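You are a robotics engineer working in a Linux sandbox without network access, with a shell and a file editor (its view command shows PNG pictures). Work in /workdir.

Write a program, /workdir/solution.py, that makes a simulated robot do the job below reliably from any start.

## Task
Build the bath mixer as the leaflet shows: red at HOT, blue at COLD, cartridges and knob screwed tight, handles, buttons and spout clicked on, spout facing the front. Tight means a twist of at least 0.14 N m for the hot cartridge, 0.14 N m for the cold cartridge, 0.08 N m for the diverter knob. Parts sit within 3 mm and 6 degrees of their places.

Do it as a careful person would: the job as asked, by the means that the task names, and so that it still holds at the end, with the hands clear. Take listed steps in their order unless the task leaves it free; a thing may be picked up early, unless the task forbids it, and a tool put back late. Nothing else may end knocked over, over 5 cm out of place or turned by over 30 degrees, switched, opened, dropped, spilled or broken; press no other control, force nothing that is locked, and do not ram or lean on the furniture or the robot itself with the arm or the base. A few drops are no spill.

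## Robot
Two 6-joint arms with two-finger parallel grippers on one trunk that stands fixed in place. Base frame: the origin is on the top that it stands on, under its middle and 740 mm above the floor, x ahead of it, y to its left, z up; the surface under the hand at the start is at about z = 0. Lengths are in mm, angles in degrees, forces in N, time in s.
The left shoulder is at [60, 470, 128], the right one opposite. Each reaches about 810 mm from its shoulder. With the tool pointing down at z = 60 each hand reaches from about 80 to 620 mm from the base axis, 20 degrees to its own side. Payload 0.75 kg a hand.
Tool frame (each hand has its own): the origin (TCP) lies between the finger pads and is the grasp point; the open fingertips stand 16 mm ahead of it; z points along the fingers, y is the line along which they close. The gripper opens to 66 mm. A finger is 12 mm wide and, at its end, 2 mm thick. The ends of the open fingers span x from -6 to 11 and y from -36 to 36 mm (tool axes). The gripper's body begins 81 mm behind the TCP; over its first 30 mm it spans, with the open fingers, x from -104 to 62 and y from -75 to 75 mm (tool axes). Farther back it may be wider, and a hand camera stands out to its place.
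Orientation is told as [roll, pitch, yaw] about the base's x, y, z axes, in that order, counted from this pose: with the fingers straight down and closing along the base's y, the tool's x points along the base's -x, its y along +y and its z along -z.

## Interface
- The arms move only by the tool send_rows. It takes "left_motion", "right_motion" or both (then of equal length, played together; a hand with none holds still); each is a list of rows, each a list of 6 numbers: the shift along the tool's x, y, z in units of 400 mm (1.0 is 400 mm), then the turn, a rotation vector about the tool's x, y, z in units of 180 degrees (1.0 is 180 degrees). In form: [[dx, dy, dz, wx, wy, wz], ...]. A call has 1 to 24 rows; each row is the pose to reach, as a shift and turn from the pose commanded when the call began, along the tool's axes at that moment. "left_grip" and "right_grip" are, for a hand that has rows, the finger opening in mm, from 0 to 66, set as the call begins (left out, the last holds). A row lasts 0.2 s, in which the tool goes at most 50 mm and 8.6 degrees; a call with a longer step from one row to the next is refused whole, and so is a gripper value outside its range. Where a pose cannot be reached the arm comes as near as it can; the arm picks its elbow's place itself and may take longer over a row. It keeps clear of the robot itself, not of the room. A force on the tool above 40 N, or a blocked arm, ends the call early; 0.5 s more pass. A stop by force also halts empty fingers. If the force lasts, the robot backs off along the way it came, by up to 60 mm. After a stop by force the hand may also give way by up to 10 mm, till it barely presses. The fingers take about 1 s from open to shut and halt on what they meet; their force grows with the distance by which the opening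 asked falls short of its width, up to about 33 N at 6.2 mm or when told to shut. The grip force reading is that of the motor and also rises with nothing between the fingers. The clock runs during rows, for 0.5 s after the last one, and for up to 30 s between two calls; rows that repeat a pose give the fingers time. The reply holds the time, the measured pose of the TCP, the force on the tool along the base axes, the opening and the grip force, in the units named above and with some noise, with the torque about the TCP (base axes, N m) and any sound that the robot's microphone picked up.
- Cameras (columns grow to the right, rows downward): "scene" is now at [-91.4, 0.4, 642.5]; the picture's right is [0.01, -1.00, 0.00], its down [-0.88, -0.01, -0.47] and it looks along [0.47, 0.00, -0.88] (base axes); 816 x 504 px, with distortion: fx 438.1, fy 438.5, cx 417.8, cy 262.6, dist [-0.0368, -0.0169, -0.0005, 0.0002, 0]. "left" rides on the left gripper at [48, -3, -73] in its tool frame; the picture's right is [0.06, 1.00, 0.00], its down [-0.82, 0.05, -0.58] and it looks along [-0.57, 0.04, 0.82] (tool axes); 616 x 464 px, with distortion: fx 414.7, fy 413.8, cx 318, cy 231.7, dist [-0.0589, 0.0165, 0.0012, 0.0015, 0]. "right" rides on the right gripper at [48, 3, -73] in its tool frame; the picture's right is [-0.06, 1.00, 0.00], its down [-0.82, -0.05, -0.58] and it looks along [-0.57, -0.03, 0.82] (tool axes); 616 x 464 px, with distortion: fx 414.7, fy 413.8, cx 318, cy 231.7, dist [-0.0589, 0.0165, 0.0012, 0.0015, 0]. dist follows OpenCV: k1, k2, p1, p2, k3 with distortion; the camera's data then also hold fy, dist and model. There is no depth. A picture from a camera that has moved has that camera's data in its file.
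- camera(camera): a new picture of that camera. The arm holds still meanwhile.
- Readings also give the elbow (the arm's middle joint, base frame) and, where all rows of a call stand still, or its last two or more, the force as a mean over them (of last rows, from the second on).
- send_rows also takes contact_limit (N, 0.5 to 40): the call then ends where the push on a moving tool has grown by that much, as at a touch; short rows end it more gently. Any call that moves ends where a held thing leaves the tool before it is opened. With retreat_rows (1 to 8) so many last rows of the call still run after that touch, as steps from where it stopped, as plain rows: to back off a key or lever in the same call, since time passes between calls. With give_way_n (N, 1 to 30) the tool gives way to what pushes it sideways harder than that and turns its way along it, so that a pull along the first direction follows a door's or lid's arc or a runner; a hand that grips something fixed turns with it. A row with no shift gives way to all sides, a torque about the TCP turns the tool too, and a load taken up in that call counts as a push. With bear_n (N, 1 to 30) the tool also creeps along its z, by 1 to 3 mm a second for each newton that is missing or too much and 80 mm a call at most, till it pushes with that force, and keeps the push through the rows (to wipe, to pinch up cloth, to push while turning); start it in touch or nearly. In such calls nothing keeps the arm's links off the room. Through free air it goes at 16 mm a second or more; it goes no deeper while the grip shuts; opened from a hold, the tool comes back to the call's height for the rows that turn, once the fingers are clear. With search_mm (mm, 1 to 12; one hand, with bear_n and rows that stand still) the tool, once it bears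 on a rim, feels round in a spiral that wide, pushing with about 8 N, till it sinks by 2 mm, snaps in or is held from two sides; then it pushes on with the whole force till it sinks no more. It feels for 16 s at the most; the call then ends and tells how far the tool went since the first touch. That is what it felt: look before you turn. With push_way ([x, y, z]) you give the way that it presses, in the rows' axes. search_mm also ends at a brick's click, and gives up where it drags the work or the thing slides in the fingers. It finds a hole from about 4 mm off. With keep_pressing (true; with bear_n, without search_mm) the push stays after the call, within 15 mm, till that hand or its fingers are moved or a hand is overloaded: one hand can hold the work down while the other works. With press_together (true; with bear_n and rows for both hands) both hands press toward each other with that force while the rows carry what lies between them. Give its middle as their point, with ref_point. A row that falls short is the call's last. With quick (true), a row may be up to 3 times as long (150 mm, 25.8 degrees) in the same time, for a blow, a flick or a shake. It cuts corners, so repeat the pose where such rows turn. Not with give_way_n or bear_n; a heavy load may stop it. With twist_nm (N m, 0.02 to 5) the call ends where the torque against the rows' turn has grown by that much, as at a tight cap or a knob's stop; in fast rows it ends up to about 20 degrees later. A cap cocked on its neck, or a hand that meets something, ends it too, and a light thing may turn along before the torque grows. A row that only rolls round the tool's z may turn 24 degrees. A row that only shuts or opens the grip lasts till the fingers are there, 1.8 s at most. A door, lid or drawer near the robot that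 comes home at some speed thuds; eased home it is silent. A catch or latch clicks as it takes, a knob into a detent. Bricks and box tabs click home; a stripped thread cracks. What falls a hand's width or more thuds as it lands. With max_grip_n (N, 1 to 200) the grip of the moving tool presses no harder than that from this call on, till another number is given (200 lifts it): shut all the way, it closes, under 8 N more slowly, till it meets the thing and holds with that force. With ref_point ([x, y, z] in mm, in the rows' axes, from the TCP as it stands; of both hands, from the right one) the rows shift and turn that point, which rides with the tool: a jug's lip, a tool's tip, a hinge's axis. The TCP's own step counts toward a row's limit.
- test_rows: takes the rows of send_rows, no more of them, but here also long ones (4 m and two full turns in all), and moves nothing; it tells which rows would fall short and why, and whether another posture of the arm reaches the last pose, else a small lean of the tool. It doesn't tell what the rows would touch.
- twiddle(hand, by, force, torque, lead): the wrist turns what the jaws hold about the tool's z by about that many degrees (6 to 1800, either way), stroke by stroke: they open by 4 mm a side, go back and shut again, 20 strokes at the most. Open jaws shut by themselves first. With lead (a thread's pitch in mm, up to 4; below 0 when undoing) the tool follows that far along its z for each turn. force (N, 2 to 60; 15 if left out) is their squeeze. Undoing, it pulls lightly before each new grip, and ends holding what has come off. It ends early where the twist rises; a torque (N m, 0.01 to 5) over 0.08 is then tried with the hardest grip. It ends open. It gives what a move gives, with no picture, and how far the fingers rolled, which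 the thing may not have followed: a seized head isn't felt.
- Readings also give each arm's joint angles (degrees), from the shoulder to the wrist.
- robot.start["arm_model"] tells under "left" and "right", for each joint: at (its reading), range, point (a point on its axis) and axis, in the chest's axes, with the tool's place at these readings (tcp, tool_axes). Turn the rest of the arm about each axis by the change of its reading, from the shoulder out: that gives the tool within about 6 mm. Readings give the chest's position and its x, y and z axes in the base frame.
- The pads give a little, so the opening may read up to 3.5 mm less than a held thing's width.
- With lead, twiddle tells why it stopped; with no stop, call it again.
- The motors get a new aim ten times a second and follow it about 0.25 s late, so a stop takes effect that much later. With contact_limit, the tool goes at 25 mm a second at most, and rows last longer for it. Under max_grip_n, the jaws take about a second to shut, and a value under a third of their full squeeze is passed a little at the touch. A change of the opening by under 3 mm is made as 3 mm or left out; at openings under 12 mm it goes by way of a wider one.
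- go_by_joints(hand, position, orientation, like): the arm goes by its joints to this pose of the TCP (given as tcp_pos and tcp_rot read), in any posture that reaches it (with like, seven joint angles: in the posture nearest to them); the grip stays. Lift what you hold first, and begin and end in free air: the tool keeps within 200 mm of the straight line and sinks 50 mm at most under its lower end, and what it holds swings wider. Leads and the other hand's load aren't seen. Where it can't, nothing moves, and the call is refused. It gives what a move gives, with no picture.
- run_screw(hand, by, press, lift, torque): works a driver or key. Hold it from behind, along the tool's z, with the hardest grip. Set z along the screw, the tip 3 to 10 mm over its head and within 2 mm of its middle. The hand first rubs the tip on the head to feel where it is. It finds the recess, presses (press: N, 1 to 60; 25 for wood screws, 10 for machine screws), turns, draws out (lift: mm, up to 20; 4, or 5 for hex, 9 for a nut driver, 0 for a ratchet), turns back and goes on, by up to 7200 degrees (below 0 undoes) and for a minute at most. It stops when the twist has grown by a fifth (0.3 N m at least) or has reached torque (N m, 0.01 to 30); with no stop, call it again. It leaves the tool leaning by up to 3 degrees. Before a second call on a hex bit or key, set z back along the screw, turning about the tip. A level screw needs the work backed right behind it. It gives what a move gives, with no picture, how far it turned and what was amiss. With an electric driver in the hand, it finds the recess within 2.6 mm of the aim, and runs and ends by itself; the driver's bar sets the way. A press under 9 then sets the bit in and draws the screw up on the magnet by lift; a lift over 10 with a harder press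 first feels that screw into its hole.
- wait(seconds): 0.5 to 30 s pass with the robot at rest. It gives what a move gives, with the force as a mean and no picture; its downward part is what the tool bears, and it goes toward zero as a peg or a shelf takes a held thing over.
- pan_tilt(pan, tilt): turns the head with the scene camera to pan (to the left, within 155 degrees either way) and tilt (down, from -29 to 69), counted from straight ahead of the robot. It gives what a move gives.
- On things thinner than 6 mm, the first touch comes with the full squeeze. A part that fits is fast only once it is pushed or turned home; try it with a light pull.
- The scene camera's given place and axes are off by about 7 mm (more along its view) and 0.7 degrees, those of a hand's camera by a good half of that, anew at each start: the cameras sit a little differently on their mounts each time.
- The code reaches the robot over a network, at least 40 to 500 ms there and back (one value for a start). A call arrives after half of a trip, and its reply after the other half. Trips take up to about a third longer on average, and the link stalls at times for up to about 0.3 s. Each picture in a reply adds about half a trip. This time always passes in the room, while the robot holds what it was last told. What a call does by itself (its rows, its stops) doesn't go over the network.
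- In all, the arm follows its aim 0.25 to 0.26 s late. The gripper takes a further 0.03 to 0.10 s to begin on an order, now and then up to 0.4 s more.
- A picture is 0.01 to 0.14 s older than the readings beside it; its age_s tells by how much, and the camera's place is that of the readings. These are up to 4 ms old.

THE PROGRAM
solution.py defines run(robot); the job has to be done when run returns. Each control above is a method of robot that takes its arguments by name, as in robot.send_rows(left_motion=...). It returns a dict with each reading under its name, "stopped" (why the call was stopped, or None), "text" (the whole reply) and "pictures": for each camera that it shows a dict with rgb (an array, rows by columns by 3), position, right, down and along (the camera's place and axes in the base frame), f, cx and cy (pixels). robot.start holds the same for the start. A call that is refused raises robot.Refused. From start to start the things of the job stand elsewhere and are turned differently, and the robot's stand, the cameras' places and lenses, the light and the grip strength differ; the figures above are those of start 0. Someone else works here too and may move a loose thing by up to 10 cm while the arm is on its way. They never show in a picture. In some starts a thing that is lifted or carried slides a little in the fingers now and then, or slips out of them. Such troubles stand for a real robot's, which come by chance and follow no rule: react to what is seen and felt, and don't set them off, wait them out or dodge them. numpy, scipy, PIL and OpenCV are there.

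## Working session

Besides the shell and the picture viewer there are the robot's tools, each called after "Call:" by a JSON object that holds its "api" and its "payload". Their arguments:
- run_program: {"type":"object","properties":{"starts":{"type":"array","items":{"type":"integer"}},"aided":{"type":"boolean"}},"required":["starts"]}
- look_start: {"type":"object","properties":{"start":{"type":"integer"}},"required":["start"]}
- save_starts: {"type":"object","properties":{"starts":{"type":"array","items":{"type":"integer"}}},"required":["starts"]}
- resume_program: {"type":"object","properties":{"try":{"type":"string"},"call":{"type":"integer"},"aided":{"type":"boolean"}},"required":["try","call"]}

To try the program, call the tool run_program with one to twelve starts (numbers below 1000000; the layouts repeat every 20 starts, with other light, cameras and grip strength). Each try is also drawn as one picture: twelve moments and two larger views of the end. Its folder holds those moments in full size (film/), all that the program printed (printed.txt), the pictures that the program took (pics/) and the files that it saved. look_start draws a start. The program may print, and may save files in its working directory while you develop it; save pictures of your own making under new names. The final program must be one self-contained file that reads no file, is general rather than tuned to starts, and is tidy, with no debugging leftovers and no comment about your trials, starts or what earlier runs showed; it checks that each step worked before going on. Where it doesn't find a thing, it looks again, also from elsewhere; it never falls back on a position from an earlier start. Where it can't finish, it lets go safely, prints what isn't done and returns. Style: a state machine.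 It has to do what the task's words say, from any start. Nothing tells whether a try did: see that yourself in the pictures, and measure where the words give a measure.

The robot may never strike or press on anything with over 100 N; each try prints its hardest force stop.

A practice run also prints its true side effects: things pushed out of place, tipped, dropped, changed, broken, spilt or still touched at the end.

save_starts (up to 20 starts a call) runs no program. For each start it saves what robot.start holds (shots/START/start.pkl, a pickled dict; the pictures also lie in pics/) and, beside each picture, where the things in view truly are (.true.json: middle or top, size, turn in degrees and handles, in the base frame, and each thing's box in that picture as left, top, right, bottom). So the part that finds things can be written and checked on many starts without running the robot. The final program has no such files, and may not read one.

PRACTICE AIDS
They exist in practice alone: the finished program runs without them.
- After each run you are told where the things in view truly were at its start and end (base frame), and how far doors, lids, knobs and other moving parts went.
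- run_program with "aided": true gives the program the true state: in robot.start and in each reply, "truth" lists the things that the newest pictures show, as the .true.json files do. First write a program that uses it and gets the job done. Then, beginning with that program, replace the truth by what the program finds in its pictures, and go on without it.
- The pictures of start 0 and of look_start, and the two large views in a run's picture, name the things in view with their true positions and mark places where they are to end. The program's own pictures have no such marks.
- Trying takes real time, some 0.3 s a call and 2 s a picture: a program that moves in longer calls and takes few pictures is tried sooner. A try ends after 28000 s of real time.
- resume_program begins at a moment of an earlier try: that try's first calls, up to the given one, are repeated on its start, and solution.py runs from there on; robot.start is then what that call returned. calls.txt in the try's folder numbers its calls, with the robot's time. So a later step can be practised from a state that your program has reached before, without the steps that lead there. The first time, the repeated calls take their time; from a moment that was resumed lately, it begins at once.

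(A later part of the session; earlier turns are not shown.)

```bash
cd /workdir/dev; cat src/30_body.py src/35_parts.py src/40_arm.py
```

```text
# ---------------------------------------------------------------- the mixer body
# Its frame lies on the table under the middle of the plate, with x to the back and y to HOT.

PLATE = Box(Pose([0, 0, 11]), (72.5, 150, 11))
PORT_TOP = 78.0
PORTS = {"hot": (-12.5, 90.0), "hub": (-12.5, 0.0), "cold": (-12.5, -90.0)}
DIVERTER, DIVERTER_TOP, STUD_TOP = (42.5, 0.0), 69.0, 83.0
BODY_SOLIDS = [Rod.post(20.9, 22, PORT_TOP, *at) for at in PORTS.values()] + [
    Rod([-12.5, -90, 44], [-12.5, 90, 44], 13), Rod([-12.5, 0, 46], [42.5, 0, 46], 9),
    Rod.post(12, 30, DIVERTER_TOP, *DIVERTER)]


def label_corners(side):
    return np.array([[-66.5, 68 * side, 22.2], [-48.5, 68 * side, 22.2],
                     [-48.5, 112.1 * side, 22.2], [-66.5, 112.1 * side, 22.2]])


def body_outline(eye):
    curves = [circle(12, DIVERTER_TOP, 24, *DIVERTER),
              flanks(Rod.post(2.9, 71, STUD_TOP - 1, *DIVERTER), eye, 4)]
    for name, at in PORTS.items():
        curves += [circle(20.8, PORT_TOP, 40, *at), circle(12, PORT_TOP, 24, *at)]
        if name != "hub":
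            curves += [circle(27, 25.8, 40, *at), circle(21.15, 58, 48, *at), circle(21.15, 64, 48, *at),
                       polygon(label_corners(np.sign(at[1])), 7)]
    rounding = 3.3
    for out, along, far, long, count in ((X, Y, 72.5, 150, 28), (-X, Y, 72.5, 150, 28),
                                         (Y, X, 150, 72.5, 14), (-Y, X, 150, 72.5, 14)):
        if eye @ out < far - 10:
            middle = out * (far - rounding) + Z * (22 - rounding)
            edge = flanks(Rod(middle - along * long * 1.2, middle + along * long * 1.2, rounding), eye, count)
            curves.append(edge[edge[:, :3] @ out > far - rounding])
    bores = [circle(10.5, PORT_TOP - 1.5, 24, *at) for at in PORTS.values()]
    return np.vstack([seen_past(np.vstack(curves), BODY_SOLIDS, eye)] + bores)


def fit_body(view, body, doubt, screens=()):
    """Fits the body in a hand's picture; doubt is by how many degrees the hand may be off."""
    along = view.pose.R[:, 2]
    spread = np.linspace(-doubt, doubt, 2 * int(doubt / 2) + 1) if doubt >= 2 else [0]
    guesses = [body.turned(rotation(spin * along), view.eye).shifted(3 * depth * along)
               for spin in spread for depth in spread]
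    fits = [refine(view, body_outline, guess, 3 * doubt, doubt, screens, (7, 5, 3, 2), body, view.eye)
            for guess in search(view, body_outline, guesses, 10 + 14 * doubt, screens, 2.0, 2)]
    best = max(fits, key=lambda fit: fit.support, default=Fit(body))
    return refine(view, body_outline, best.pose, 10 * doubt, 3 * doubt, screens, (2,), body)


def find_body(view, screens=()):
    """Finds the body in the head's picture, from a red and a blue patch as far apart as its labels."""
    if not len(view.patches("red")) or not len(view.patches("blue")):
        return Fit(Pose())
    guesses = []
    for hot in view.on_level(view.patches("red"), 22):
        for cold in view.on_level(view.patches("blue"), 22):
            if abs(norm(hot - cold) - 180) < 35:
                front = Pose.upright((hot + cold) / 2 * [1, 1, 0], heading(hot - cold) - 90)
                guesses += [(front @ Pose.upright([57.5, 0, 0], turn)) for turn in (-3, 0, 3)]
    plate = np.array([[x, y, 22] for x in (-35, 30, 60) for y in (-135, -45, 45, 135)])
    guesses = [guess for guess in guesses if np.sum(view.match("table", guess(plate))) < 5]
    fits = [refine(view, body_outline, guess, (30, 30, 7), (0.5, 0.5, 5), screens, (4, 3, 2, 1.5))
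            for guess in search(view, body_outline, guesses, 16, screens, keep=3)]
    return max(fits, key=lambda fit: fit.support * fit.count, default=Fit(Pose()))
# ---------------------------------------------------------------- the loose parts
# A part's frame lies at the foot of its axis, with z up as it is mounted.

@dataclass(eq=False)
class Shape:
    """What a part looks like and how it is held."""
    name: str
    height: float
    radius: float
    solids: list
    edges: list                 # curves that are fixed on the part
    rounds: list                # rods, with their end radius, whose flanks show
    paints: list                # paints with the points that have them
    period: float = 0.0         # turned by this angle it looks the same; 0 if it is round
    width: float = 0.0          # between the jaws
    tips: float = 0.0           # how high on it the fingertips are
    jaws: float = 0.0           # the tool's yaw on it, give or take the period

    def outline(self, eye):
        curves = self.edges + [flanks(rod, eye, max(3, int(rod.length / 4)), end_r) for rod, end_r in self.rounds]
        return seen_past(np.vstack(curves), self.solids, eye)

    def at(self, pose):
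        return [solid.at(pose) for solid in self.solids]

    def yaws(self, step):
        return np.arange(0, self.period or 1, step)


def spokes(points):
    return [(Rod(a * [0.42, 0.42, 1], a, 3.6), 5.25) for a in points]


SEAT = Shape("valve seat", 12, 10, [Rod.post(9.65, 0, 12)],
             [circle(9.75, 12, 32), circle(9.75, 0.4, 32), circle(4.9, 12, 16)],
             [(Rod.post(9.75, 0, 12), None)],
             [("black", corners(8, 6.5, 12))], width=19.5, tips=6)
SHROUD = Shape("shroud", 28, 21, [Rod.post(20.4, 0, 28)],
               [circle(20.7, 28, 48), circle(5.1, 28, 20), circle(21, 0.5, 24), circle(21, 22.1, 24)],
               [(Rod.post(21, 0, 28), None)],
               [("chrome", np.vstack([corners(8, 11, 28), corners(12, 17, 28)]))], width=42, tips=12)
COLLAR = Shape("collar", 11, 19.5, [Rod(a, a + 11 * Z, 4.2) for a in corners(20, 15, 0)],
               [circle(19.3, 10.5, 48), circle(19.5, 0.3, 32), circle(12.1, 11, 24), circle(10.6, 9.5, 24)], [],
               [("brass", corners(12, 15.5, 11))], width=39, tips=3)
KNOB = Shape("diverter knob", 29, 14, [Rod.post(13.1, 18, 29), Rod.post(7, 0, 18)],
             [polygon(corners(12, 13.75, 29), 3, 0.2), polygon(corners(12, 13.75, 18), 3, 0.2)], [],
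             [("white", np.vstack([corners(4, 3, 29), corners(8, 9, 29)]))], 30, 27, 19, 15)
CARTRIDGES, HANDLES, BUTTONS = {}, {}, {}
for port, colour in (("hot", "red"), ("cold", "blue")):
    CARTRIDGES[port] = Shape(
        f"{port} cartridge", 58, 14, [Rod.post(11.9, 17, 31), Rod.post(3.9, 31, 57), Rod.post(13.1, 12, 17)],
        [polygon(corners(6, 13.85, 31, 30), 7), polygon(corners(6, 13.85, 17.1, 30), 4),
         circle(13.25, 12, 32), circle(2.8, 58, 8)]
        + [line(a, a + 14 * Z, 2, 0.3) for a in corners(6, 13.85, 17, 30)],
        [(Rod.post(4, 31, 56), None)],
        [("brass", corners(8, 8.5, 31)), (colour, corners(24, 13.3, 14))], 60, 24, 20, 30)
    HANDLES[port] = Shape(
        f"{port} handle", 27, 29,
        [Rod.post(10.8, 0, 27)] + [Rod(rod.a, rod.b * [1.1, 1.1, 1], 3.6) for rod, _ in spokes(corners(4, 26, 19.6))],
        [circle(10.9, 27, 40), circle(5.5, 27, 20), circle(11.5, 1.3, 24), circle(11.5, 8, 24)],
        spokes(corners(4, 26, 19.6)),
        [("chrome", np.vstack([corners(4, r, 23.5) for r in (15, 19, 23)] + [corners(4, 8.3, 27, 45)])),
         (colour, corners(24, 11.5, 4.5))], 90, 22, 12, 45)
    BUTTONS[port] = Shape(
        f"{port} button", 17, 10.5, [Rod.post(10, 7, 16)],
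        [circle(10.5, 15.5, 32), circle(9, 17, 16), circle(10.5, 7, 32)], [(Rod.post(10.5, 7, 15.5), None)],
        [(colour, np.vstack([corners(3, 2, 17), corners(6, 6, 17)]))], width=21, tips=9)


def fit_part(view, shape, guesses, reach, shift=6.0, turn=(0.7, 0.7, 8), screens=(), keep=2):
    """The best fit of a part near the guessed poses; reach is in mm."""
    pixels = np.clip(reach * view.scale(guesses[0].p), 4, 90)
    fits = [refine(view, shape.outline, guess, shift, turn, screens, (4, 3, 2))
            for guess in search(view, shape.outline, guesses, pixels, screens, keep=keep)]
    return max(fits, key=lambda fit: fit.support, default=Fit(guesses[0]))
# ---------------------------------------------------------------- an arm with its gripper and camera

# Corners of the finger on the tool's +y side, from the plane that it closes to: the near and far
# end of the tip, the tip's outer corner, and one point each up its outer and its far edge.
FINGER = np.array([[8.3, 0.07, 16], [-1.47, -0.13, 15.6], [8.3, 1.7, 16], [14.45, 15.2, -15], [-23.6, 6.05, -45]])
OPEN = 66.0
JOINT_LOW = np.array([-170, -95, 14, -100, 8, -170])
JOINT_HIGH = np.array([170, 66, 172, 100, 122, 170])


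def fingers(gap):
    return [(FINGER + [0, gap / 2, 0]) * [1, side, 1] for side in (1, -1)]


def finger_outline(gap):
    curves = []
    for near, far, outer, outer_up, far_up in fingers(gap):
        curves += [line(near, far, 10, 0.12), line(near, outer, 2, 0.35),
                   line(outer, outer_up, 24, 0.04), line(far, far_up, 24, 0.04)]
    return np.vstack(curves)


class Chain:
    """The arm's kinematics; joints are heading, shoulder, elbow, forearm roll, wrist, tool roll."""

    def __init__(self, model, chest):
        points = np.array(model["point"], float)
        upper = points[3] - points[1]
        self.shoulder = points[1] + np.round(chest)
        self.upper, self.fore = norm(upper), norm(points[5] - points[3])
        self.hand = norm(model["tcp"] - points[5])
        self.crook = angle_between(upper, Z) * np.sign(upper @ np.cross(model["axis"][1], Z)) - model["at"][1]

    def forward(self, q):
        plane = rotation(q[0] * Z)
        upper, fore = plane @ rotation((q[1] + self.crook) * Y), plane @ rotation((q[1] + q[2]) * Y)
        R = fore @ rotation(q[3] * Z) @ rotation(q[4] * Y) @ rotation(q[5] * Z)
        return Pose(self.shoulder + self.upper * upper[:, 2] + self.fore * fore[:, 2] + self.hand * R[:, 2], R)

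    def span(self, pose):
        """How far the wrist is from the shoulder."""
        return norm(pose.p - self.hand * pose.R[:, 2] - self.shoulder)

    def inverse(self, pose):
        """The joints for a pose, with the elbow up; out of reach, those of the stretched arm."""
        wrist = pose.p - self.hand * pose.R[:, 2] - self.shoulder
        cosine = (wrist @ wrist - self.upper ** 2 - self.fore ** 2) / (2 * self.upper * self.fore)
        bend = np.arccos(np.clip(cosine, -1, 1))
        raised = np.arctan2(self.fore * np.sin(bend), self.upper + self.fore * np.cos(bend))
        shoulder = angle_between(wrist, Z) - np.degrees(raised) - self.crook
        elbow = np.degrees(bend) + self.crook
        rest = (rotation(heading(wrist) * Z) @ rotation((shoulder + elbow) * Y)).T @ pose.R
        return np.array([heading(wrist), shoulder, elbow, heading(rest[:, 2]),
                         angle_between(rest[:, 2], Z), heading([-rest[2, 0], rest[2, 1]])])


# What may be wrong in an arm's readings, and by about how much: the zeros of the joints, the place
# and lean of the shoulder, the place and lean of the camera on the hand.
ERRORS = np.array([0.9, 0.3, 0.3, 2.5, 2.5, 3.0, 8, 8, 1.5, 0.3, 0.3, 0.4, 0.2, 0.7, 0.25, 0.25])
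PLAY = np.array([0.07, 0.42, 0.36, 0.15, 0.15, 0.08])
LEVER = np.radians([450, 500, 380, 200, 200, 40])


class Arm:
    """One arm. Poses going in and out are true ones, as far as the calibration knows them."""

    def __init__(self, robot, side):
        self.robot, self.side = robot, side
        self.chain = Chain(robot.start["arm_model"][side], robot.start["chest position"])
        self.errors = np.zeros(len(ERRORS))
        self.sightings = []
        self.note(robot.start)
        self.aim = self.q.copy()
        self.sense = np.zeros(6)
        self.fit_mount(View(robot.start["pictures"][side]))

    def note(self, reply):
        self.reply = reply
        roll, pitch, yaw = reply[self.side + "_tcp_rot"]
        axes = rotation(yaw * Z) @ rotation(pitch * Y) @ rotation(roll * X) @ DOWN
        self.q = self.chain.inverse(Pose(reply[self.side + "_tcp_pos"], axes))
        self.gap = reply[self.side + "_finger_gap"]

    # ---- the camera and the calibration

    def fit_mount(self, view):
        """Finds the camera's place on the hand from the fingers in its picture."""
        view.pose = self.chain.forward(self.q).inv() @ view.pose
        guesses = nearer_and_farther(view, [Pose()], range(-11, 12, 2))
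        tips = finger_outline(self.gap)
        guess = search(view, lambda eye: tips[tips[:, 2] > 0], guesses, 34)[0]
        fit = refine(view, lambda eye: tips, guess, (3, 3, 4), 0.25, reaches=(6, 3, 2), prior=Pose(),
                     pivot=view.eye)
        self.mount = fit.pose.inv() @ view.pose
        return fit

    def look(self):
        view = View(self.robot.camera(camera=self.side)["pictures"][self.side])
        self.place_view(view)
        return view

    def place_view(self, view):
        view.pose = self.mount
        covered = np.zeros((view.height, view.width), np.uint8)
        share = np.linspace(0, 1, 12)[:, None]
        for side, (near, far, outer, outer_up, far_up) in zip((1, -1), fingers(self.gap)):
            edge = view.project(np.vstack([far_up + (far - far_up) * share, near,
                                           outer + (outer_up - outer) * share * 1.25]))
            beyond = view.width / 2 + side * view.width
            edge = np.vstack([edge, [beyond, edge[-1, 1]], [beyond, 2 * view.height],
                              [edge[0, 0], 2 * view.height]])
            cv2.fillPoly(covered, [np.round(edge).astype(np.int32)], 1)
        view.clear = cv2.dilate(covered, np.ones((9, 9), np.uint8)) == 0
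        view.pose = self.tool @ self.camera(self.errors)

    def base(self, errors):
        return Pose(errors[6:9]).turned(rotation([*errors[9:11], 0]), self.chain.shoulder)

    def actual(self, q, errors=None):
        errors = self.errors if errors is None else errors
        return self.base(errors) @ self.chain.forward(q + errors[:6])

    def camera(self, errors):
        """The camera's pose on the tool."""
        return Pose(errors[11:14], rotation([*errors[14:16], 0])) @ self.mount

    def joints(self, pose):
        """The readings that the joints give when the tool truly is at the pose."""
        return self.chain.inverse(self.base(self.errors).inv() @ pose) - self.errors[:6]

    @property
    def tool(self):
        return self.actual(self.q)

    def calibrate(self, fit, known):
        """Learns from a thing at a known pose, just fitted about its origin in a picture."""
        firmness = np.linalg.inv(np.linalg.inv(fit.information + 1e-6 * np.eye(6))
                                 + np.diag(np.repeat([0.5, 0.12], 3) ** 2))
        in_camera = (self.tool @ self.camera(self.errors)).inv() @ fit.pose
        self.sightings.append((self.q, in_camera, known, np.linalg.cholesky(firmness).T))

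        def misses(scaled):
            out = [scaled]
            for q, seen, there, weight in self.sightings:
                pose = self.actual(q, scaled * ERRORS) @ self.camera(scaled * ERRORS) @ seen
                miss = weight @ np.r_[pose.p - there.p, rotation_vector(pose.R @ there.R.T)]
                out.append(miss / (1 + miss @ miss / 25) ** 0.25)
            return np.concatenate(out)

        self.errors = least_squares(misses, self.errors / ERRORS, max_nfev=8).x * ERRORS

    # ---- moving

    def reaches(self, pose):
        q = self.joints(pose)
        return bool(np.all((q > JOINT_LOW) & (q < JOINT_HIGH)))

    def send(self, aims, grip=None, **options):
        """Commands the joints of aims, one row each."""
        start = self.chain.forward(self.aim).inv()
        steps = [start @ self.chain.forward(q) for q in aims]
        options[self.side + "_motion"] = [np.r_[step.p / 400, rotation_vector(step.R) / 180].tolist()
                                          for step in steps]
        if grip is not None:
            options[self.side + "_grip"] = float(np.clip(grip, 0, OPEN))
        self.note(self.robot.send_rows(**options))
        self.aim = aims[-1]
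        if self.reply["stopped"]:
            self.rebase()
        return not self.reply["stopped"]

    def rebase(self):
        """After a call that ends where it likes, the command is about where the arm is."""
        self.aim, self.sense = self.q.copy(), np.zeros(6)

    def follow(self, path, pace=40.0, **options):
        """Runs the joints along a path, leading each by its play; pace is the longest step."""
        centre = self.aim - self.q - self.sense * PLAY
        aims, last, before = [], self.q, self.aim
        for q in path:
            self.sense = np.where(np.abs(q - last) * LEVER > 0.15, np.sign(q - last), self.sense)
            aim = q + centre + self.sense * PLAY
            step = self.chain.forward(last).inv() @ self.chain.forward(q)
            jump = self.chain.forward(before).inv() @ self.chain.forward(aim)
            rows = int(max(norm(step.p) / pace, norm(jump.p) / 44, norm(rotation_vector(jump.R)) / 7.5)) + 1
            aims += list(np.linspace(before, aim, rows + 1)[1:])
            last, before = q, aim
        return all(self.send(aims[k:k + 24], **options) for k in range(0, len(aims), 24))

    def straight(self, pose, spacing=30.0):
        """The path of the joints on a straight line to the pose."""
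        start = self.tool
        count = int(max(norm(pose.p - start.p) / spacing, norm(rotation_vector(pose.R @ start.R.T)) / 7)) + 1
        return [self.joints(start.toward(pose, share)) for share in np.arange(1, count + 1) / count]

    def move(self, pose, pace=30.0, **options):
        return self.follow(self.straight(pose, min(pace, 30.0)), pace + 0.1, **options)

    def settle(self, pose, within=0.5, tries=6):
        """Moves to the pose and corrects till the tool is that near it, sideways."""
        for _ in range(tries):
            miss = self.tool.inv() @ pose
            if norm(miss.p[:2]) < within and abs(miss.p[2]) < 1 + within and norm(rotation_vector(miss.R)) < 1:
                return True
            if not self.move(pose):
                return False
        return norm(self.tool.p - pose.p) < 1.5 + 2 * within

    def grip(self, opening, **options):
        return self.send([self.aim], opening, **options)
```

```bash
cd /workdir/dev; cat base.py harness.py harness2.py e3.py build.py dv.py
```

```text
import numpy as np, pickle, time, cv2
from scipy.spatial.transform import Rotation as Rot
R0=np.diag([-1.,1,-1])
def rot(rpy): return Rot.from_euler('xyz',rpy,degrees=True).as_matrix()@R0
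def rpy_of(R): return Rot.from_matrix(R@R0).as_euler('xyz',degrees=True)
def rv(w): return Rot.from_rotvec(np.asarray(w,float),degrees=True).as_matrix()
def rvec(R): return Rot.from_matrix(R).as_rotvec(degrees=True)
class Log:
    """robot proxy that logs every call"""
    def __init__(s,robot):
        s.r=robot; s.start=robot.start; s.Refused=robot.Refused; s.f=open('log.pkl','wb'); s.tag=None; s.n=0
        s.put('start',{},robot.start)
    def put(s,name,kw,r):
        r=dict(r)
        if r.get('pictures'):
            r['pictures']={c:{**p,'rgb':cv2.imencode('.png',p['rgb'])[1].tobytes()} for c,p in r['pictures'].items()}
        pickle.dump((name,kw,r,s.tag),s.f); s.f.flush()
    def __getattr__(s,name):
        def f(**kw):
            r=getattr(s.r,name)(**kw); s.n+=1; s.put(name,kw,r); return r
        return f
def load(run,pics=True):
    out=[]
    with open(run+'/log.pkl','rb') as f:
        while True:
            try: e=pickle.load(f)
            except EOFError: break
            if pics:
                for p in (e[2].get('pictures') or {}).values(): p['rgb']=cv2.imdecode(np.frombuffer(p['rgb'],np.uint8),1)
            out.append(e)
    return out
class Simple:
    def __init__(s,robot):
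        s.r=Log(robot); st=s.last=robot.start
        s.cmd={h:(np.array(st[h+'_tcp_pos']),R0.copy()) for h in('left','right')}
    def move(s,h,p,R,grip=None,step=30,hold=0,say=True,**extra):
        p0,Ra=s.cmd[h]; Rb=rot(R) if np.ndim(R)==1 else R
        d=Ra.T@(np.array(p)-p0); w=rvec(Ra.T@Rb)
        n=int(max(1,np.linalg.norm(d)/step+1,np.linalg.norm(w)/8+1))
        if n+hold>24:
            s.move(h,(p0+np.array(p))/2,Ra@rv(w/2),grip,step,0,False); return s.move(h,p,Rb,grip,step,hold,say,**extra)
        rows=[[float(v) for v in np.r_[d*(i+1)/n/400,w*(i+1)/n/180]] for i in range(n)]
        rows+=[rows[-1]]*hold
        kw={h+'_motion':rows,**extra}
        if grip is not None: kw[h+'_grip']=grip
        s.r.tag=dict(h=h,p=np.array(p,float),R=Rb)
        r=s.last=s.r.send_rows(**kw)
        s.cmd[h]=(np.array(p,float),Rb)
        if say: print(h[0],np.round(p,1),'err',np.round(np.array(r[h+'_tcp_pos'])-p,1),np.round(rvec(rot(r[h+'_tcp_rot'])@Rb.T),1),'F',r[h+'_wrist_force'],r[h+'_moment'],r['stopped'] or '',r['time_s'])
        return r
class Kin:
    """PoE kinematics from arm_model; q has 6 entries (dummy joint dropped), degrees"""
    IDX=[0,1,3,4,5,6]
    def __init__(s,start,h):
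        m=start['arm_model'][h]; c=np.array(start['chest position']); s.c=c=np.array([0,0,128.])
        s.at=np.array(m['at'])[s.IDX]; s.pt=np.array(m['point'])[s.IDX]+c
        s.ax=np.array(m['axis'])[s.IDX]; s.ax/=np.linalg.norm(s.ax,axis=1)[:,None]
        s.rng=np.array(m['range'])[s.IDX]
        s.p=np.array(m['tcp'])+c; s.R=Rot.from_matrix(np.array(m['tool_axes']).T).as_matrix()
    def fk(s,q,jac=False):
        R=np.eye(3); t=np.zeros(3); A=[];P=[]
        for a,p,d in zip(s.ax,s.pt,q-s.at):
            A.append(R@a); P.append(R@p+t)
            Q=rv(a*d); t=t+R@(p-Q@p); R=R@Q
        p=R@s.p+t
        if jac:
            A=np.array(A);P=np.array(P)
            return p,R@s.R,np.vstack([np.cross(A,p-P).T*np.pi/180,A.T]),P
        return p,R@s.R
    def ik(s,p,R,q):
        q=np.array(q,float)
        for _ in range(30):
            a,B,J,_=s.fk(q,True); e=np.r_[p-a,rvec(R@B.T)]
            if np.abs(e).max()<1e-4: break
            q+=np.clip(np.linalg.solve(J.T@J+1e-4*np.eye(6),J.T@e),-15,15)
        return q
def qof(r,h): return np.array(r[h+'_joint angles'])[Kin.IDX]
def pose_of(r,h): return np.array(r[h+'_tcp_pos']),rot(r[h+'_tcp_rot'])
np.set_printoptions(suppress=True,linewidth=200,precision=2)
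import sys
sys.path.insert(0,'/workdir/dev')
from base import Log
np.set_printoptions(suppress=True,linewidth=200,precision=2)
def down(p,yaw,lean=np.zeros(3)): return Pose(p,rotation(lean)@rotation(yaw*Z)@DOWN)
def transit(a,pose,z=None):
    t=a.tool; z=z or 200
    path=[]
    up=Pose([*t.p[:2],max(z,t.p[2])],t.R); over=Pose([*pose.p[:2],max(z,pose.p[2])],pose.R)
    while not a.reaches(up) and up.p[2]>t.p[2]: up=up.shifted(unit((a.chain.shoulder-up.p)*[1,1,0])*5)
    while not a.reaches(over) and over.p[2]>pose.p[2]: over=over.shifted(unit((a.chain.shoulder-over.p)*[1,1,0])*5)
    q0,q1=a.joints(up),a.joints(over)
    path=a.straight(up)+list(np.linspace(q0,q1,int(max(np.abs(q1-q0)*[1.6,1.6,1.3,1,1,1])/6)+2)[1:])
    n=int(norm(over.p-pose.p)/30)+1
    path+=[a.joints(over.toward(pose,(k+1)/n)) for k in range(n)]
    return a.follow(path)
def park(a):
    s=1 if a.side=='left' else -1
    transit(a,down(a.chain.shoulder*[1,1,0]+[110,s*190,230],s*60),240)

def grid_body(pic):
    p=find_body(View(pic)).pose.p
    return Pose([round((p[0]-20)/50)*50+20,round(p[1]/50)*50,0])
exec(open('/workdir/dev/harness.py').read())
def say(a,label=''):
    r=a.reply; h=a.side
    extra=[l for l in r['text'].split('\n') if not l.startswith(('left_','right_','time_s','chest','head'))]
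    print(' ',label,'t',r['time_s'],a.tool.p.round(1),'lag',(a.actual(a.aim).p-a.tool.p).round(1),'gap',a.gap,r[h+'_gripper_force'],'F',r[h+'_wrist_force'],'Mz',r[h+'_moment'][2],r['stopped'] or '',' '.join(l for l in extra if 'allow a turn' not in l))
def natural(a,p,shape=None,yaw=0):
    n=heading(p-a.chain.shoulder)
    return n+wrap(yaw+shape.jaws-n,shape.period) if shape and shape.period else n
def snap(robot,a,name):
    robot.tag=dict(name=name); v=a.look(); robot.tag=None; return v
def calib(robot,a,body):
    S=a.chain.shoulder; d=unit((body.p-S)*[1,1,0]); y=heading(d); r=min(norm((body.p-S)[:2])-70,460)
    for k,(rr,z,dy) in enumerate(((r,180,0),(r-130,150,15))):
        transit(a,down(S*[1,1,0]+d*rr+z*Z,y+dy),180); f=fit_body(snap(robot,a,'body'),body,5 if k==0 else 2); a.calibrate(f,body)
def pick(robot,a,shape,pose,x=0.,force=200):
    for k,above in enumerate((60,10)):
        yaw=natural(a,pose.p,shape,pose.yaw); g=down(pose.p+Z*(shape.tips+16),yaw); g=g@Pose([-x,0,0])
        h=g.shifted(Z*(shape.height-shape.tips+above))
        if k==0: a.grip(min(66,shape.width+22)); transit(a,h,150)
        else: a.move(h)
        v=snap(robot,a,shape.name)
        f=fit_part(v,shape,nearer_and_farther(v,[pose@Pose.upright([0,0,0],y) for y in (shape.yaws(7.5) if k==0 else [0])],(-4,0,4)),15 if k==0 else 4)
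        print(' fit',shape.name,(f.pose.p-pose.p).round(1),round(f.pose.yaw),round(f.support,2)); pose=Pose.upright(f.pose.p,f.pose.yaw)
    g=down(pose.p+Z*(shape.tips+16),natural(a,pose.p,shape,pose.yaw))@Pose([-x,0,0])
    a.move(g.shifted(3*Z),15); a.settle(g,0.8,3); say(a,'at')
    a.grip(0,max_grip_n=force); a.send([a.aim]*3); say(a,'shut')
    held=a.tool.inv()@pose; held.p[1]=0
    a.move(a.tool.shifted(40*Z),15); say(a,'lifted')
    return inhand(robot,a,shape,held)[0]
def inhand(robot,a,shape,held):
    v=snap(robot,a,'held '+shape.name); f=fit_part(v,shape,[a.tool@held],3,2,2)
    h=a.tool.inv()@f.pose; print(' held',h.p.round(1),'was',held.p.round(1),rotation_vector(h.R@held.R.T).round(1),round(f.support,2),f.count)
    return h,v
def over(robot,a,shape,held,body,at,z,yaw=None):
    p=body([*at,z]); y=natural(a,p)
    py=(down(p,y)@held).yaw
    if yaw is not None: py+=wrap(yaw-py,shape.period)
    goal=lambda b,dz:Pose.upright(b([*at,z+dz]),py)@held.inv()
    transit(a,goal(body,10),180)
    held,v=inhand(robot,a,shape,held)
    f=fit_body(v,body,1,shape.at(a.tool@held)); b=refine(v,body_outline,f.pose,3,.3,shape.at(a.tool@held),(2,),body)
    print(' body',(b.pose([*at,z])-p).round(1),round(b.support,2),b.count)
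    b=Pose.upright(b.pose([*at,z])-[*at,z]); a.settle(goal(b,4),.6); say(a,'over'); print(' miss',((a.tool@held).p-b([*at,z])).round(1))
    return lambda dz:goal(b,dz),held
def truth(robot,name):
    print(' TRUTH',[(t['centre'],t['tilt'],t['yaw']) for t in robot.camera(camera='scene')['truth'] if t['name']==name])

import pickle
def checkpoint(robot,name,arms,**more):
    pickle.dump(({h:{k:v for k,v in a.__dict__.items() if k!='robot'} for h,a in arms.items()},more),open(name+'.ck','wb')); print('checkpoint',name,robot.n)
def restore(robot,path):
    d,more=pickle.load(open('/workdir/runs/'+path+'.ck','rb')); arms={}
    for h in d: arms[h]=a=Arm.__new__(Arm); a.__dict__.update(d[h]); a.robot=robot
    return arms,more
def tp(T,n,k=0): t=[t for t in T if t['name']==n][k]; return Pose.upright([*t['centre'][:2],t['foot_top_z'][0]],t['yaw'])
def roll(a,by,step=20,**o):
    n=int(abs(by)/step)+1; return a.send(list(np.linspace(a.aim,a.aim+[0,0,0,0,0,by],n+1)[1:]),**o)
exec(open('/workdir/dev/harness2.py').read())
def run(robot):
    robot=Log(robot); arms={h:Arm(robot,h) for h in('left','right')}
    for a in arms.values(): park(a)
    r=robot.camera(camera='scene'); body=grid_body(r['pictures']['scene']); T=r['truth']
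    a=arms['left']; calib(robot,a,body); at=PORTS['hot']
    held=pick(robot,a,SEAT,tp(T,'valve seat'),3,10)
    goal,held=over(robot,a,SEAT,held,body,at,78)
    a.move(goal(-5),3); a.grip(34); a.move(a.tool.shifted(25*Z))
    C=CARTRIDGES['hot']; held=pick(robot,a,C,tp(T,'hot cartridge'),0,15)
    goal,held=over(robot,a,C,held,body,at,78)
    a.move(goal(-8),3); say(a,'in')
    checkpoint(robot,'in',arms,body=body,T=T,held=held)
    for k in range(5):
        while a.aim[5]<140:
            ok=roll(a,60,10,twist_nm=.15); say(a,f'roll {a.aim[5]:.1f} {a.q[5]:.1f}')
            if not ok: break
        truth(robot,'hot cartridge')
        if not ok: break
        a.grip(36); roll(a,-300); a.move(a.tool.shifted(-1.5*Z)); a.grip(0); say(a,'regrip')
    checkpoint(robot,'seated',arms,body=body,T=T,held=held)
    for k in range(8):
        roll(a,2); a.send([a.aim]*2); say(a,f'roll {a.aim[5]:.1f} {a.q[5]:.1f}')
        if abs(a.reply['left_moment'][2])>.4: break
    a.grip(40);a.move(a.tool.shifted(50*Z)); snap(robot,a,'after'); truth(robot,'hot cartridge')
import glob,sys,os
d=os.path.dirname(os.path.abspath(__file__))
src='\n\n'.join(open(f).read() for f in sorted(glob.glob(d+'/src/*.py')))
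open(d+'/lib.py','w').write(src)
if len(sys.argv)>1:
    if sys.argv[1]=='final': open(d+'/../solution.py','w').write(src)
    else: open(d+'/../solution.py','w').write("import sys\nsys.path.insert(0,'/workdir/dev')\nfrom lib import *\n"+open(d+'/'+sys.argv[1]).read())
from lib import *
import pickle, json, time
from base import load
from mont import montage
np.set_printoptions(suppress=True,linewidth=200,precision=2)
class Fake:
    def __init__(s,st): s.start=st
def replay(run):
    """yields (index, arm, view, tag, truth) with the arm's state at each hand picture"""
    L=load(run); st=L[0][2]; arms={h:Arm(Fake(st),h) for h in('left','right')}
    for i,(n,kw,r,tag) in enumerate(L):
        if 'left_tcp_pos' in r:
            for a in arms.values(): a.note(r)
        if n=='camera' and kw['camera']!='scene':
            a=arms[kw['camera']]; v=View(r['pictures'][a.side]); a.place_view(v)
            yield i,a,v,tag or {},r.get('truth')
def draw(v,curve,col=(0,255,0),z=1,im=None):
    if im is None: im=cv2.resize(v.rgb,None,fx=z,fy=z,interpolation=cv2.INTER_CUBIC)
    uv=v.project(curve[:,:3]); uv=uv[v.shows(uv,0)]
    for p in (uv+.5)*z-.5: cv2.circle(im,(int(p[0]*16),int(p[1]*16)),12,col,-1,cv2.LINE_AA,4)
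    return im
def truth_of(i):
    return json.load(open(f'/workdir/shots/{i}/pics/000_scene.true.json'))
def run_truth(run):
    out={}
    for n,kw,r,tag in load(run,False):
        for t in r.get('truth') or []:
            if not any(o['name']==t['name'] and norm(np.subtract(o['centre'],t['centre']))<15 for o in out.values()): out[len(out)]=t
    return list(out.values())
def true_body(run):
    p=find_body(View([r for n,kw,r,t in load(run) if 'scene' in (r.get('pictures') or {})][-1 if 0 else 0]['pictures']['scene'])).pose.p
    return Pose([round((p[0]-20)/50)*50+20,round(p[1]/50)*50,0])
def things(i):
    return json.load(open(f'/workdir/shots/{i}/pics/000_scene.true.json'))['things']
def scene(i):
    return View(pickle.load(open(f'/workdir/shots/{i}/start.pkl','rb'))['pictures']['scene'])
def ortho(v,origin,ex,ey,x0,x1,y0,y1,s=9,gamma=.8):
    xs=np.arange(x0*s,x1*s)/s; ys=np.arange(y1*s,y0*s,-1)/s
    P=origin+xs[None,:,None]*ex+ys[:,None,None]*ey
    im=cv2.remap(((v.rgb/255.)**gamma*255).astype(np.uint8),v.project(P).astype(np.float32),None,cv2.INTER_CUBIC)
    step=5 if s>5 else 10
    for x in range(x0,x1):
        for y in range(y0,y1):
            if x%step==0 and y%step==0: cv2.drawMarker(im,(int((x-x0)*s),int((y1-y)*s)),(0,0,255) if x%(2*step) or y%(2*step) else (255,0,255),cv2.MARKER_CROSS,5)
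            if x==x0 and y%(2*step)==0: cv2.putText(im,str(y),(0,int((y1-y)*s)+4),0,.4,(0,0,0))
            if y==y0 and x%(2*step)==0: cv2.putText(im,str(x),(int((x-x0)*s)-6,im.shape[0]-2),0,.4,(0,0,0))
    return im
```

```bash
cd /workdir/dev; python3 build.py e3.py; head -5 ../solution.py; cat ../runs/011_start5/printed.txt | tail -30
```

```text
import sys
sys.path.insert(0,'/workdir/dev')
from lib import *
exec(open('/workdir/dev/harness2.py').read())
def run(robot):
j5 -1 [-0.9 -0.2 -2.6] [ 0.   0.   0.4  0.  -0.4 -0.6] [-4.0, 2.7, 1.3]
j5 -1 [-0.9 -0.2 -2.6] [ 0.   0.   0.4  0.  -0.4 -0.6] [-4.3, 2.0, 1.6]
j5 -1 [-0.9 -0.2 -2.6] [ 0.   0.   0.4  0.  -0.4 -0.6] [-3.5, 1.7, 1.0]
j5 -1 [-0.9 -0.2 -2.6] [ 0.   0.   0.4  0.  -0.4 -0.3] [-4.1, 2.2, 0.5]
j0 1 [-0.9 -0.2 -2.6] [ 0.   0.   0.4  0.  -0.4 -0.3] [-0.9, -0.1, 3.5]
j0 1 [ 0.   1.3 -2.8] [-0.2  0.   0.4  0.  -0.4 -0.3] [-1.0, -0.4, 1.6]
j0 1 [ 0.2  1.7 -2.7] [-0.3  0.   0.4  0.  -0.4 -0.3] [-4.0, 1.7, 1.3]
j0 1 [ 1.   3.1 -2.7] [-0.5  0.   0.4  0.  -0.4 -0.2] [-0.1, 0.3, 1.6]
j0 1 [ 1.4  3.9 -2.7] [-0.6  0.   0.4  0.  -0.4 -0.2] [-5.0, 1.8, 1.3]
j0 1 [ 1.5  4.7 -2.7] [-0.7  0.   0.4  0.  -0.4 -0.1] [-5.0, 2.3, -0.2]
j0 1 [ 2.1  5.5 -2.7] [-0.8  0.   0.4  0.  -0.4 -0.1] [-5.3, 1.2, 1.2]
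j0 -1 [ 2.1  5.5 -2.7] [-0.8  0.   0.4  0.  -0.4 -0.1] [-3.9, 2.9, 1.9]
j0 -1 [ 2.1  5.5 -2.7] [-0.8  0.   0.4  0.  -0.4 -0.1] [-0.8, 0.1, 3.0]
j0 -1 [ 2.1  5.5 -2.7] [-0.8  0.   0.4  0.  -0.4 -0.1] [-1.3, -0.5, 3.1]
j0 -1 [ 1.8  5.  -2.7] [-0.8  0.   0.4  0.  -0.4 -0.2] [-3.8, 2.2, 2.0]
j0 -1 [ 1.6  4.3 -2.5] [-0.7  0.   0.4  0.  -0.4 -0.2] [-3.8, 2.5, 0.8]
j0 -1 [ 1.   3.2 -2.6] [-0.5  0.   0.4  0.  -0.4 -0.1] [-3.8, 2.9, 0.4]
j4 1 [ 0.6  2.7 -2.7] [-0.4  0.   0.4  0.  -0.4  0. ] [2.5, -0.7, 3.5]
j4 1 [-0.4  2.4 -3.6] [-0.4  0.1  0.5  0.2 -0.2 -0.4] [-6.9, 2.9, -1.6]
j4 1 [-0.4  2.4 -3.6] [-0.4  0.1  0.4  0.2 -0.2 -0.4] [1.5, -0.6, 3.0]
j4 1 [-1.   3.  -3.5] [-0.4  0.1  0.5  0.   0.  -0.2] [-5.4, 3.6, -1.4]
j4 1 [-1.3  2.7 -3.5] [-0.3  0.1  0.5  0.   0.1 -0.2] [-3.0, 2.3, 0.2]
j4 1 [-2.8  2.5 -3.5] [-0.3  0.1  0.4  0.2  0.3 -0.2] [-5.3, 3.0, 0.1]
j4 1 [-2.8  2.4 -3.5] [-0.3  0.1  0.4  0.2  0.4 -0.2] [-3.7, 1.6, -0.3]
j4 -1 [-2.8  2.4 -3.5] [-0.3  0.1  0.4  0.2  0.4 -0.2] [-3.9, 2.2, -0.3]
j4 -1 [-2.9  2.4 -4.4] [-0.3  0.2  0.4  0.2  0.4 -0.2] [-9.9, 5.4, -3.4]
j4 -1 [-2.9  2.4 -4.4] [-0.3  0.2  0.4  0.2  0.4 -0.2] [-9.6, 5.2, -2.4]
j4 -1 [-2.7  2.5 -4.4] [-0.2  0.2  0.4  0.1  0.4  0. ] [-5.6, 3.4, 0.4]
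j4 -1 [-1.2  1.8 -4.5] [-0.3  0.2  0.4  0.1  0.   0. ] [-1.2, 1.7, 1.2]
j4 -1 [-1.2  1.8 -4.5] [-0.3  0.2  0.4  0.1  0.   0. ] [-4.0, 1.6, 0.3]
```

Call:
{"api": "run_program", "payload": {"starts": [5], "aided": true}}

```text
start 5: the program ran to its end; ended at 196 s after 107 calls; force stops 0; side effects: none; picture: runs/012_start5/film.png
truly, at the start (base frame, mm): valve seat middle [216.0, 538.0, 6.0], turned -104.0 degrees; valve shroud middle [462.0, 153.0, 14.0], turned -114.0 degrees; valve seat middle [170.0, 149.0, 6.0], turned -88.0 degrees; valve shroud middle [107.0, 94.0, 14.0], turned -59.0 degrees; spout collar middle [313.0, -304.0, 6.0], turned 62.0 degrees; hot cartridge middle [371.0, 486.0, 35.0], turned -91.0 degrees; hot cross handle middle [288.0, 329.0, 14.0], turned -83.0 degrees; hot index button middle [368.0, 381.0, 20.0], turned -91.0 degrees; cold cartridge middle [369.0, 431.0, 35.0], turned -91.0 degrees; cold cross handle middle [76.0, 228.0, 14.0], turned -110.0 degrees; cold index button middle [367.0, 336.0, 20.0], turned -91.0 degrees; bath spout middle [448.0, -222.0, 13.0], turned 94.0 degrees; diverter knob middle [164.0, -221.0, 15.0], turned 95.0 degrees; cartridge block middle [369.0, 411.0, 9.0], turned -91.0 degrees; spout block middle [403.0, -172.0, 36.0], turned -69.0 degrees; bath mixer body middle [320.0, 50.0, 42.0], turned -90.0 degrees
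truly, at the end (base frame, mm): valve shroud middle [462.0, 153.0, 14.0], turned -114.0 degrees; valve seat middle [170.0, 149.0, 6.0], turned -88.0 degrees; valve shroud middle [107.0, 94.0, 14.0], turned -59.0 degrees; spout collar middle [313.0, -304.0, 6.0], turned 62.0 degrees; hot cartridge middle [308.0, 140.0, 95.0], turned -143.0 degrees; hot cross handle middle [288.0, 329.0, 14.0], turned -83.0 degrees; hot index button middle [368.0, 381.0, 20.0], turned -91.0 degrees; cold cartridge middle [369.0, 431.0, 35.0], turned -91.0 degrees; cold cross handle middle [76.0, 228.0, 14.0], turned -110.0 degrees; cold index button middle [367.0, 336.0, 20.0], turned -91.0 degrees; bath spout middle [448.0, -222.0, 13.0], turned 94.0 degrees; diverter knob middle [164.0, -221.0, 15.0], turned 95.0 degrees; bath mixer body middle [321.0, 50.0, 42.0], turned -90.0 degrees; cartridge block middle [369.0, 411.0, 9.0], turned -91.0 degrees; mixer leaflet middle [638.0, 106.0, 133.0], turned -99.0 degrees; spout block middle [403.0, -172.0, 36.0], turned -69.0 degrees
.1 54.9 t 135.2 [307.3 140.3 103.5] lag [-0.1 -0.9 -0. ] gap 23.5 13.1 F [-2.7, 3.7, 0.8] Mz 0.0  
  roll 121.1 115.0 t 137.9 [307.6 140.1 103.2] lag [-0.4 -0.7  0.3] gap 23.5 13.5 F [-3.6, 3.5, -0.2] Mz -0.03  
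  roll 181.1 175.0 t 140.6 [307.5 139.6 103. ] lag [-0.3 -0.2  0.5] gap 23.5 13.3 F [-1.6, 0.9, -0.6] Mz 0.0  
 TRUTH [([308.0, 140.0, 97.0], 0, 163.0)]
  regrip t 149.5 [307.1 139.5 102.2] lag [ 0.1 -0.1 -0.2] gap 23.5 13.2 F [-2.3, 3.2, -1.7] Mz 0.03  
  roll -58.9 -65.2 t 151.8 [306.9 139.4 102. ] lag [0.3 0.  0. ] gap 23.5 12.7 F [-1.6, 2.4, -0.6] Mz 0.04  
  roll 1.1 -5.2 t 154.4 [307.  139.7 101.8] lag [ 0.2 -0.3  0.2] gap 23.5 13.0 F [-3.1, 3.6, -0.6] Mz 0.04  
  roll 61.1 54.8 t 156.7 [307.4 139.9 101.5] lag [-0.1 -0.5  0.5] gap 23.5 13.5 F [-3.0, 4.8, -0.7] Mz 0.03  
  roll 121.1 114.9 t 159.0 [307.6 139.8 101.2] lag [-0.4 -0.3  0.8] gap 23.5 13.3 F [0.5, 0.0, 0.3] Mz 0.03  
  roll 181.1 173.8 t 161.3 [307.6 139.6 101.1] lag [-0.4 -0.2  0.9] gap 23.5 13.5 F [-1.8, 1.7, -0.6] Mz 0.22  
 TRUTH [([308.0, 140.0, 95.0], 0, -135.0)]
  regrip t 170.4 [307.5 139.8 100.9] lag [-0.3 -0.4 -0.4] gap 23.5 13.5 F [0.9, -1.6, 4.3] Mz -0.02  
  roll -119.7 -119.7 t 171.7 [307.3 139.7 100.9] lag [0. 0. 0.] gap 23.5 13.6 F [2.5, -2.8, 1.5] Mz -0.17 stopped in row 3 (left hand): the torque grew by the amount asked; the commanded pose is now the measured one stopped in row 3 (left hand): the torque grew by the amount asked; the commanded pose is now the measured one
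 TRUTH [([308.0, 140.0, 95.0], 0, -143.0)]
checkpoint seated 87
  roll -117.7 -119.6 t 174.8 [307.3 139.7 100.9] lag [-0. -0.  0.] gap 23.5 13.8 F [0.7, -1.6, 1.3] Mz 0.06  
  roll -115.7 -118.5 t 177.1 [307.3 139.7 100.9] lag [-0. -0.  0.] gap 23.5 13.1 F [-2.6, 3.3, -1.1] Mz 0.22  
  roll -113.7 -116.8 t 179.6 [307.4 139.8 100.9] lag [-0.1 -0.1  0. ] gap 23.5 13.8 F [-0.9, 0.0, -1.7] Mz 0.29  
  roll -111.7 -115.0 t 181.9 [307.6 140.1 100.9] lag [-0.3 -0.4 -0. ] gap 23.8 14.0 F [-3.8, 4.0, -2.6] Mz 0.34  
  roll -109.7 -113.4 t 184.3 [307.7 140.2 100.9] lag [-0.4 -0.5 -0. ] gap 24.0 15.3 F [-3.7, 3.6, -1.8] Mz 0.34  
  roll -107.7 -111.4 t 186.8 [307.8 140.2 101. ] lag [-0.5 -0.5 -0.1] gap 24.3 16.2 F [-2.1, 2.1, -1.3] Mz 0.36  
  roll -105.7 -109.7 t 189.2 [307.8 140.2 101. ] lag [-0.5 -0.5 -0.1] gap 24.6 17.9 F [-3.0, 1.6, -2.3] Mz 0.39  
  roll -103.7 -107.3 t 192.1 [307.7 140.1 101. ] lag [-0.4 -0.4 -0.1] gap 25.1 16.4 F [-2.1, 1.8, -3.2] Mz 0.37  
 TRUTH [([308.0, 140.0, 95.0], 0, -143.0)]
```

View /workdir/start0/pics/000_scene.png

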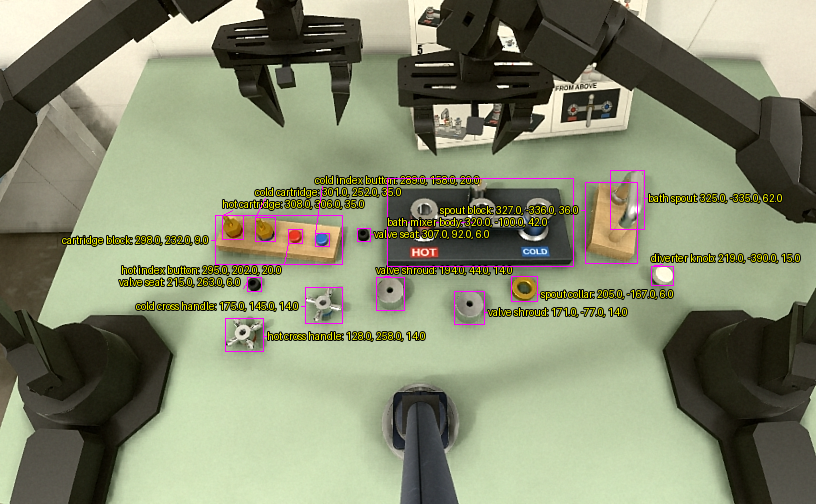

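```bash
cd /workdir; cut -c1-200 runs/012_start5/printed.txt | head -50; cat runs/012_start5/calls.txt | head -30
```

```text
 fit valve seat [-0.9  0.5 -0.3] -104 0.93
 fit valve seat [-0.  -0.2 -0.6] -104 0.9
  at t 38.4 [217.5 539.3  20.7] lag [-2.3  0.4 -1.7] gap 42.1 0.0 F [0.0, 0.7, 5.1] Mz 0.02  
  shut t 42.6 [217.5 539.3  20.6] lag [-2.3  0.4 -1.6] gap 18.9 7.8 F [1.1, 0.4, 3.9] Mz -0.01  
  lifted t 44.1 [217.2 538.9  60.8] lag [2.2 3.1 3.9] gap 18.9 8.2 F [1.3, 0.5, -5.9] Mz 0.03  
 held [ 2.3  0.1 22.4] was [ 2.7  0.  21.5] [-0.2  0.2  0. ] 0.73 48
 held [ 2.5 -0.  22. ] was [ 2.3  0.1 22.4] [ 0.2  0.3 -0. ] 0.62 48
 body [-0.  -0.3  0.2] 0.86 177
  over t 58.0 [308.6 137.9 104. ] lag [ 0.8 -2.1 10.6] gap 18.9 8.3 F [4.3, -4.8, -3.8] Mz 0.0  
 miss [-0.2 -0.1  3.8]
 fit hot cartridge [-0.9 -0.3 -1.1] -91 0.71
 fit hot cartridge [-0.2 -0.1  0.9] -91 0.75
  at t 74.6 [370.7 485.9  41.2] lag [2.4 2.6 0. ] gap 45.9 0.0 F [-6.5, -1.5, 1.4] Mz 0.08  
  shut t 78.6 [370.8 486.6  41.5] lag [ 2.3  1.9 -0.2] gap 23.2 14.2 F [-4.3, -1.1, 0.8] Mz 0.06  
  lifted t 80.1 [369.8 486.9  78.6] lag [2.9 1.6 7.3] gap 23.2 14.4 F [1.2, 0.2, -7.1] Mz 0.04  
 held [ 0.7 -0.1 36.7] was [ 1.   0.  35.8] [ 0.1  0.6 -0.1] 0.9 62
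 held [ 0.7 -0.  36.5] was [ 0.7 -0.1 36.7] [-0.1 -0.2 -0.1] 0.84 62
 body [-0.2  0.   0.8] 0.84 186
  over t 89.0 [307.1 139.6 117.9] lag [-0.8  0.5  5.2] gap 23.2 14.3 F [3.8, -4.2, -0.6] Mz -0.06  
 miss [-0.5  0.1  2.6]
  in t 90.7 [307.7 139.4 108.2] lag [-0.5  0.  -1.8] gap 23.5 14.2 F [1.0, -0.8, 3.8] Mz -0.05  
checkpoint in 47
  roll 61.1 60.2 t 93.0 [307.1 139.3 107.9] lag [ 0.1  0.1 -1.4] gap 23.2 14.3 F [-1.9, 1.5, 4.0] Mz 0.08  
  roll 121.1 120.3 t 95.3 [306.8 139.6 107.6] lag [ 0.4 -0.2 -1.1] gap 23.2 14.6 F [-2.4, 3.6, 4.0] Mz 0.06  
  roll 181.1 174.6 t 97.6 [307.  140.  107.3] lag [ 0.2 -0.6 -0.9] gap 23.2 14.6 F [-3.7, 4.0, 2.4] Mz 0.08  left hand out of reach, approached as far as the arm can: row 7 (row 7: joint 6 at its end 
 TRUTH [([308.0, 140.0, 100.0], 0, 43.0)]
  regrip t 106.7 [307.1 139.3 106.2] lag [ 0.1  0.1 -1.2] gap 23.5 13.4 F [-3.9, 4.2, 1.6] Mz -0.01  
  roll -58.9 -65.2 t 109.0 [306.7 139.6 105.9] lag [ 0.5 -0.2 -0.9] gap 23.5 13.8 F [0.1, 1.1, 3.5] Mz -0.01  
  roll 1.1 -5.2 t 111.3 [307.1 140.1 105.5] lag [ 0.1 -0.7 -0.5] gap 23.5 13.6 F [-4.1, 5.9, 0.5] Mz 0.02  
  roll 61.1 55.0 t 114.1 [307.6 140.2 105.2] lag [-0.4 -0.8 -0.2] gap 23.5 13.3 F [-2.7, 3.9, 1.4] Mz 0.01  
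  roll 121.1 114.6 t 116.5 [307.8 139.8 104.5] lag [-0.6 -0.4  0.5] gap 23.2 14.3 F [1.0, -1.2, 2.0] Mz -0.01  
  roll 181.1 174.8 t 118.7 [307.7 139.3 104.4] lag [-0.5  0.1  0.6] gap 23.2 13.4 F [0.0, 0.0, 1.0] Mz 0.02  
 TRUTH [([308.0, 140.0, 98.0], 0, 103.0)]
  regrip t 127.5 [307.1 139.4 104.5] lag [ 0.1  0.  -1. ] gap 23.5 13.5 F [1.7, -3.3, 10.1] Mz -0.01  
  roll -58.9 -65.0 t 130.2 [306.9 139.4 104.1] lag [ 0.3  0.  -0.6] gap 23.5 13.1 F [1.8, -2.4, 6.4] Mz 0.06  
  roll 1.1 -5.0 t 132.6 [307.  139.8 103.8] lag [ 0.2 -0.4 -0.3] gap 23.5 13.2 F [-4.2, 5.6, 1.1] Mz 0.04  
  roll 61.1 54.9 t 135.2 [307.3 140.3 103.5] lag [-0.1 -0.9 -0. ] gap 23.5 13.1 F [-2.7, 3.7, 0.8] Mz 0.0  
  roll 121.1 115.0 t 137.9 [307.6 140.1 103.2] lag [-0.4 -0.7  0.3] gap 23.5 13.5 F [-3.6, 3.5, -0.2] Mz -0.03  
  roll 181.1 175.0 t 140.6 [307.5 139.6 103. ] lag [-0.3 -0.2  0.5] gap 23.5 13.3 F [-1.6, 0.9, -0.6] Mz 0.0  
 TRUTH [([308.0, 140.0, 97.0], 0, 163.0)]
  regrip t 149.5 [307.1 139.5 102.2] lag [ 0.1 -0.1 -0.2] gap 23.5 13.2 F [-2.3, 3.2, -1.7] Mz 0.03  
  roll -58.9 -65.2 t 151.8 [306.9 139.4 102. ] lag [0.3 0.  0. ] gap 23.5 12.7 F [-1.6, 2.4, -0.6] Mz 0.04  
  roll 1.1 -5.2 t 154.4 [307.  139.7 101.8] lag [ 0.2 -0.3  0.2] gap 23.5 13.0 F [-3.1, 3.6, -0.6] Mz 0.04  
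  roll 61.1 54.8 t 156.7 [307.4 139.9 101.5] lag [-0.1 -0.5  0.5] gap 23.5 13.5 F [-3.0, 4.8, -0.7] Mz 0.03  
  roll 121.1 114.9 t 159.0 [307.6 139.8 101.2] lag [-0.4 -0.3  0.8] gap 23.5 13.3 F [0.5, 0.0, 0.3] Mz 0.03  
  roll 181.1 173.8 t 161.3 [307.6 139.6 101.1] lag [-0.4 -0.2  0.9] gap 23.5 13.5 F [-1.8, 1.7, -0.6] Mz 0.22  
 TRUTH [([308.0, 140.0, 95.0], 0, -135.0)]
  regrip t 170.4 [307.5 139.8 100.9] lag [-0.3 -0.4 -0.4] gap 23.5 13.5 F [0.9, -1.6, 4.3] Mz -0.02  
  roll -119.7 -119.7 t 171.7 [307.3 139.7 100.9] lag [0. 0. 0.] gap 23.5 13.6 F [2.5, -2.8, 1.5] Mz -0.17 stopped in row 3 (left hand): the torque grew by the amount asked; the commanded pose is now t
 TRUTH [([308.0, 140.0, 95.0], 0, -143.0)]
1 5.7 s send_rows
2 10.6 s send_rows
3 11.1 s camera
4 17.3 s send_rows
5 20.2 s send_rows
6 20.6 s camera
7 24.1 s send_rows
8 24.5 s camera
9 26.3 s send_rows
10 32.1 s send_rows
11 33.6 s send_rows
12 34.0 s camera
13 35.5 s send_rows
14 36.0 s camera
15 37.3 s send_rows
16 38.4 s send_rows
17 41.1 s send_rows
18 42.6 s send_rows
19 44.1 s send_rows
20 44.5 s camera
21 50.6 s send_rows
22 52.4 s send_rows
23 52.8 s camera
24 54.4 s send_rows
25 55.6 s send_rows
26 56.7 s send_rows
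27 58.0 s send_rows
28 59.5 s send_rows
29 60.8 s send_rows
30 61.9 s send_rows
```

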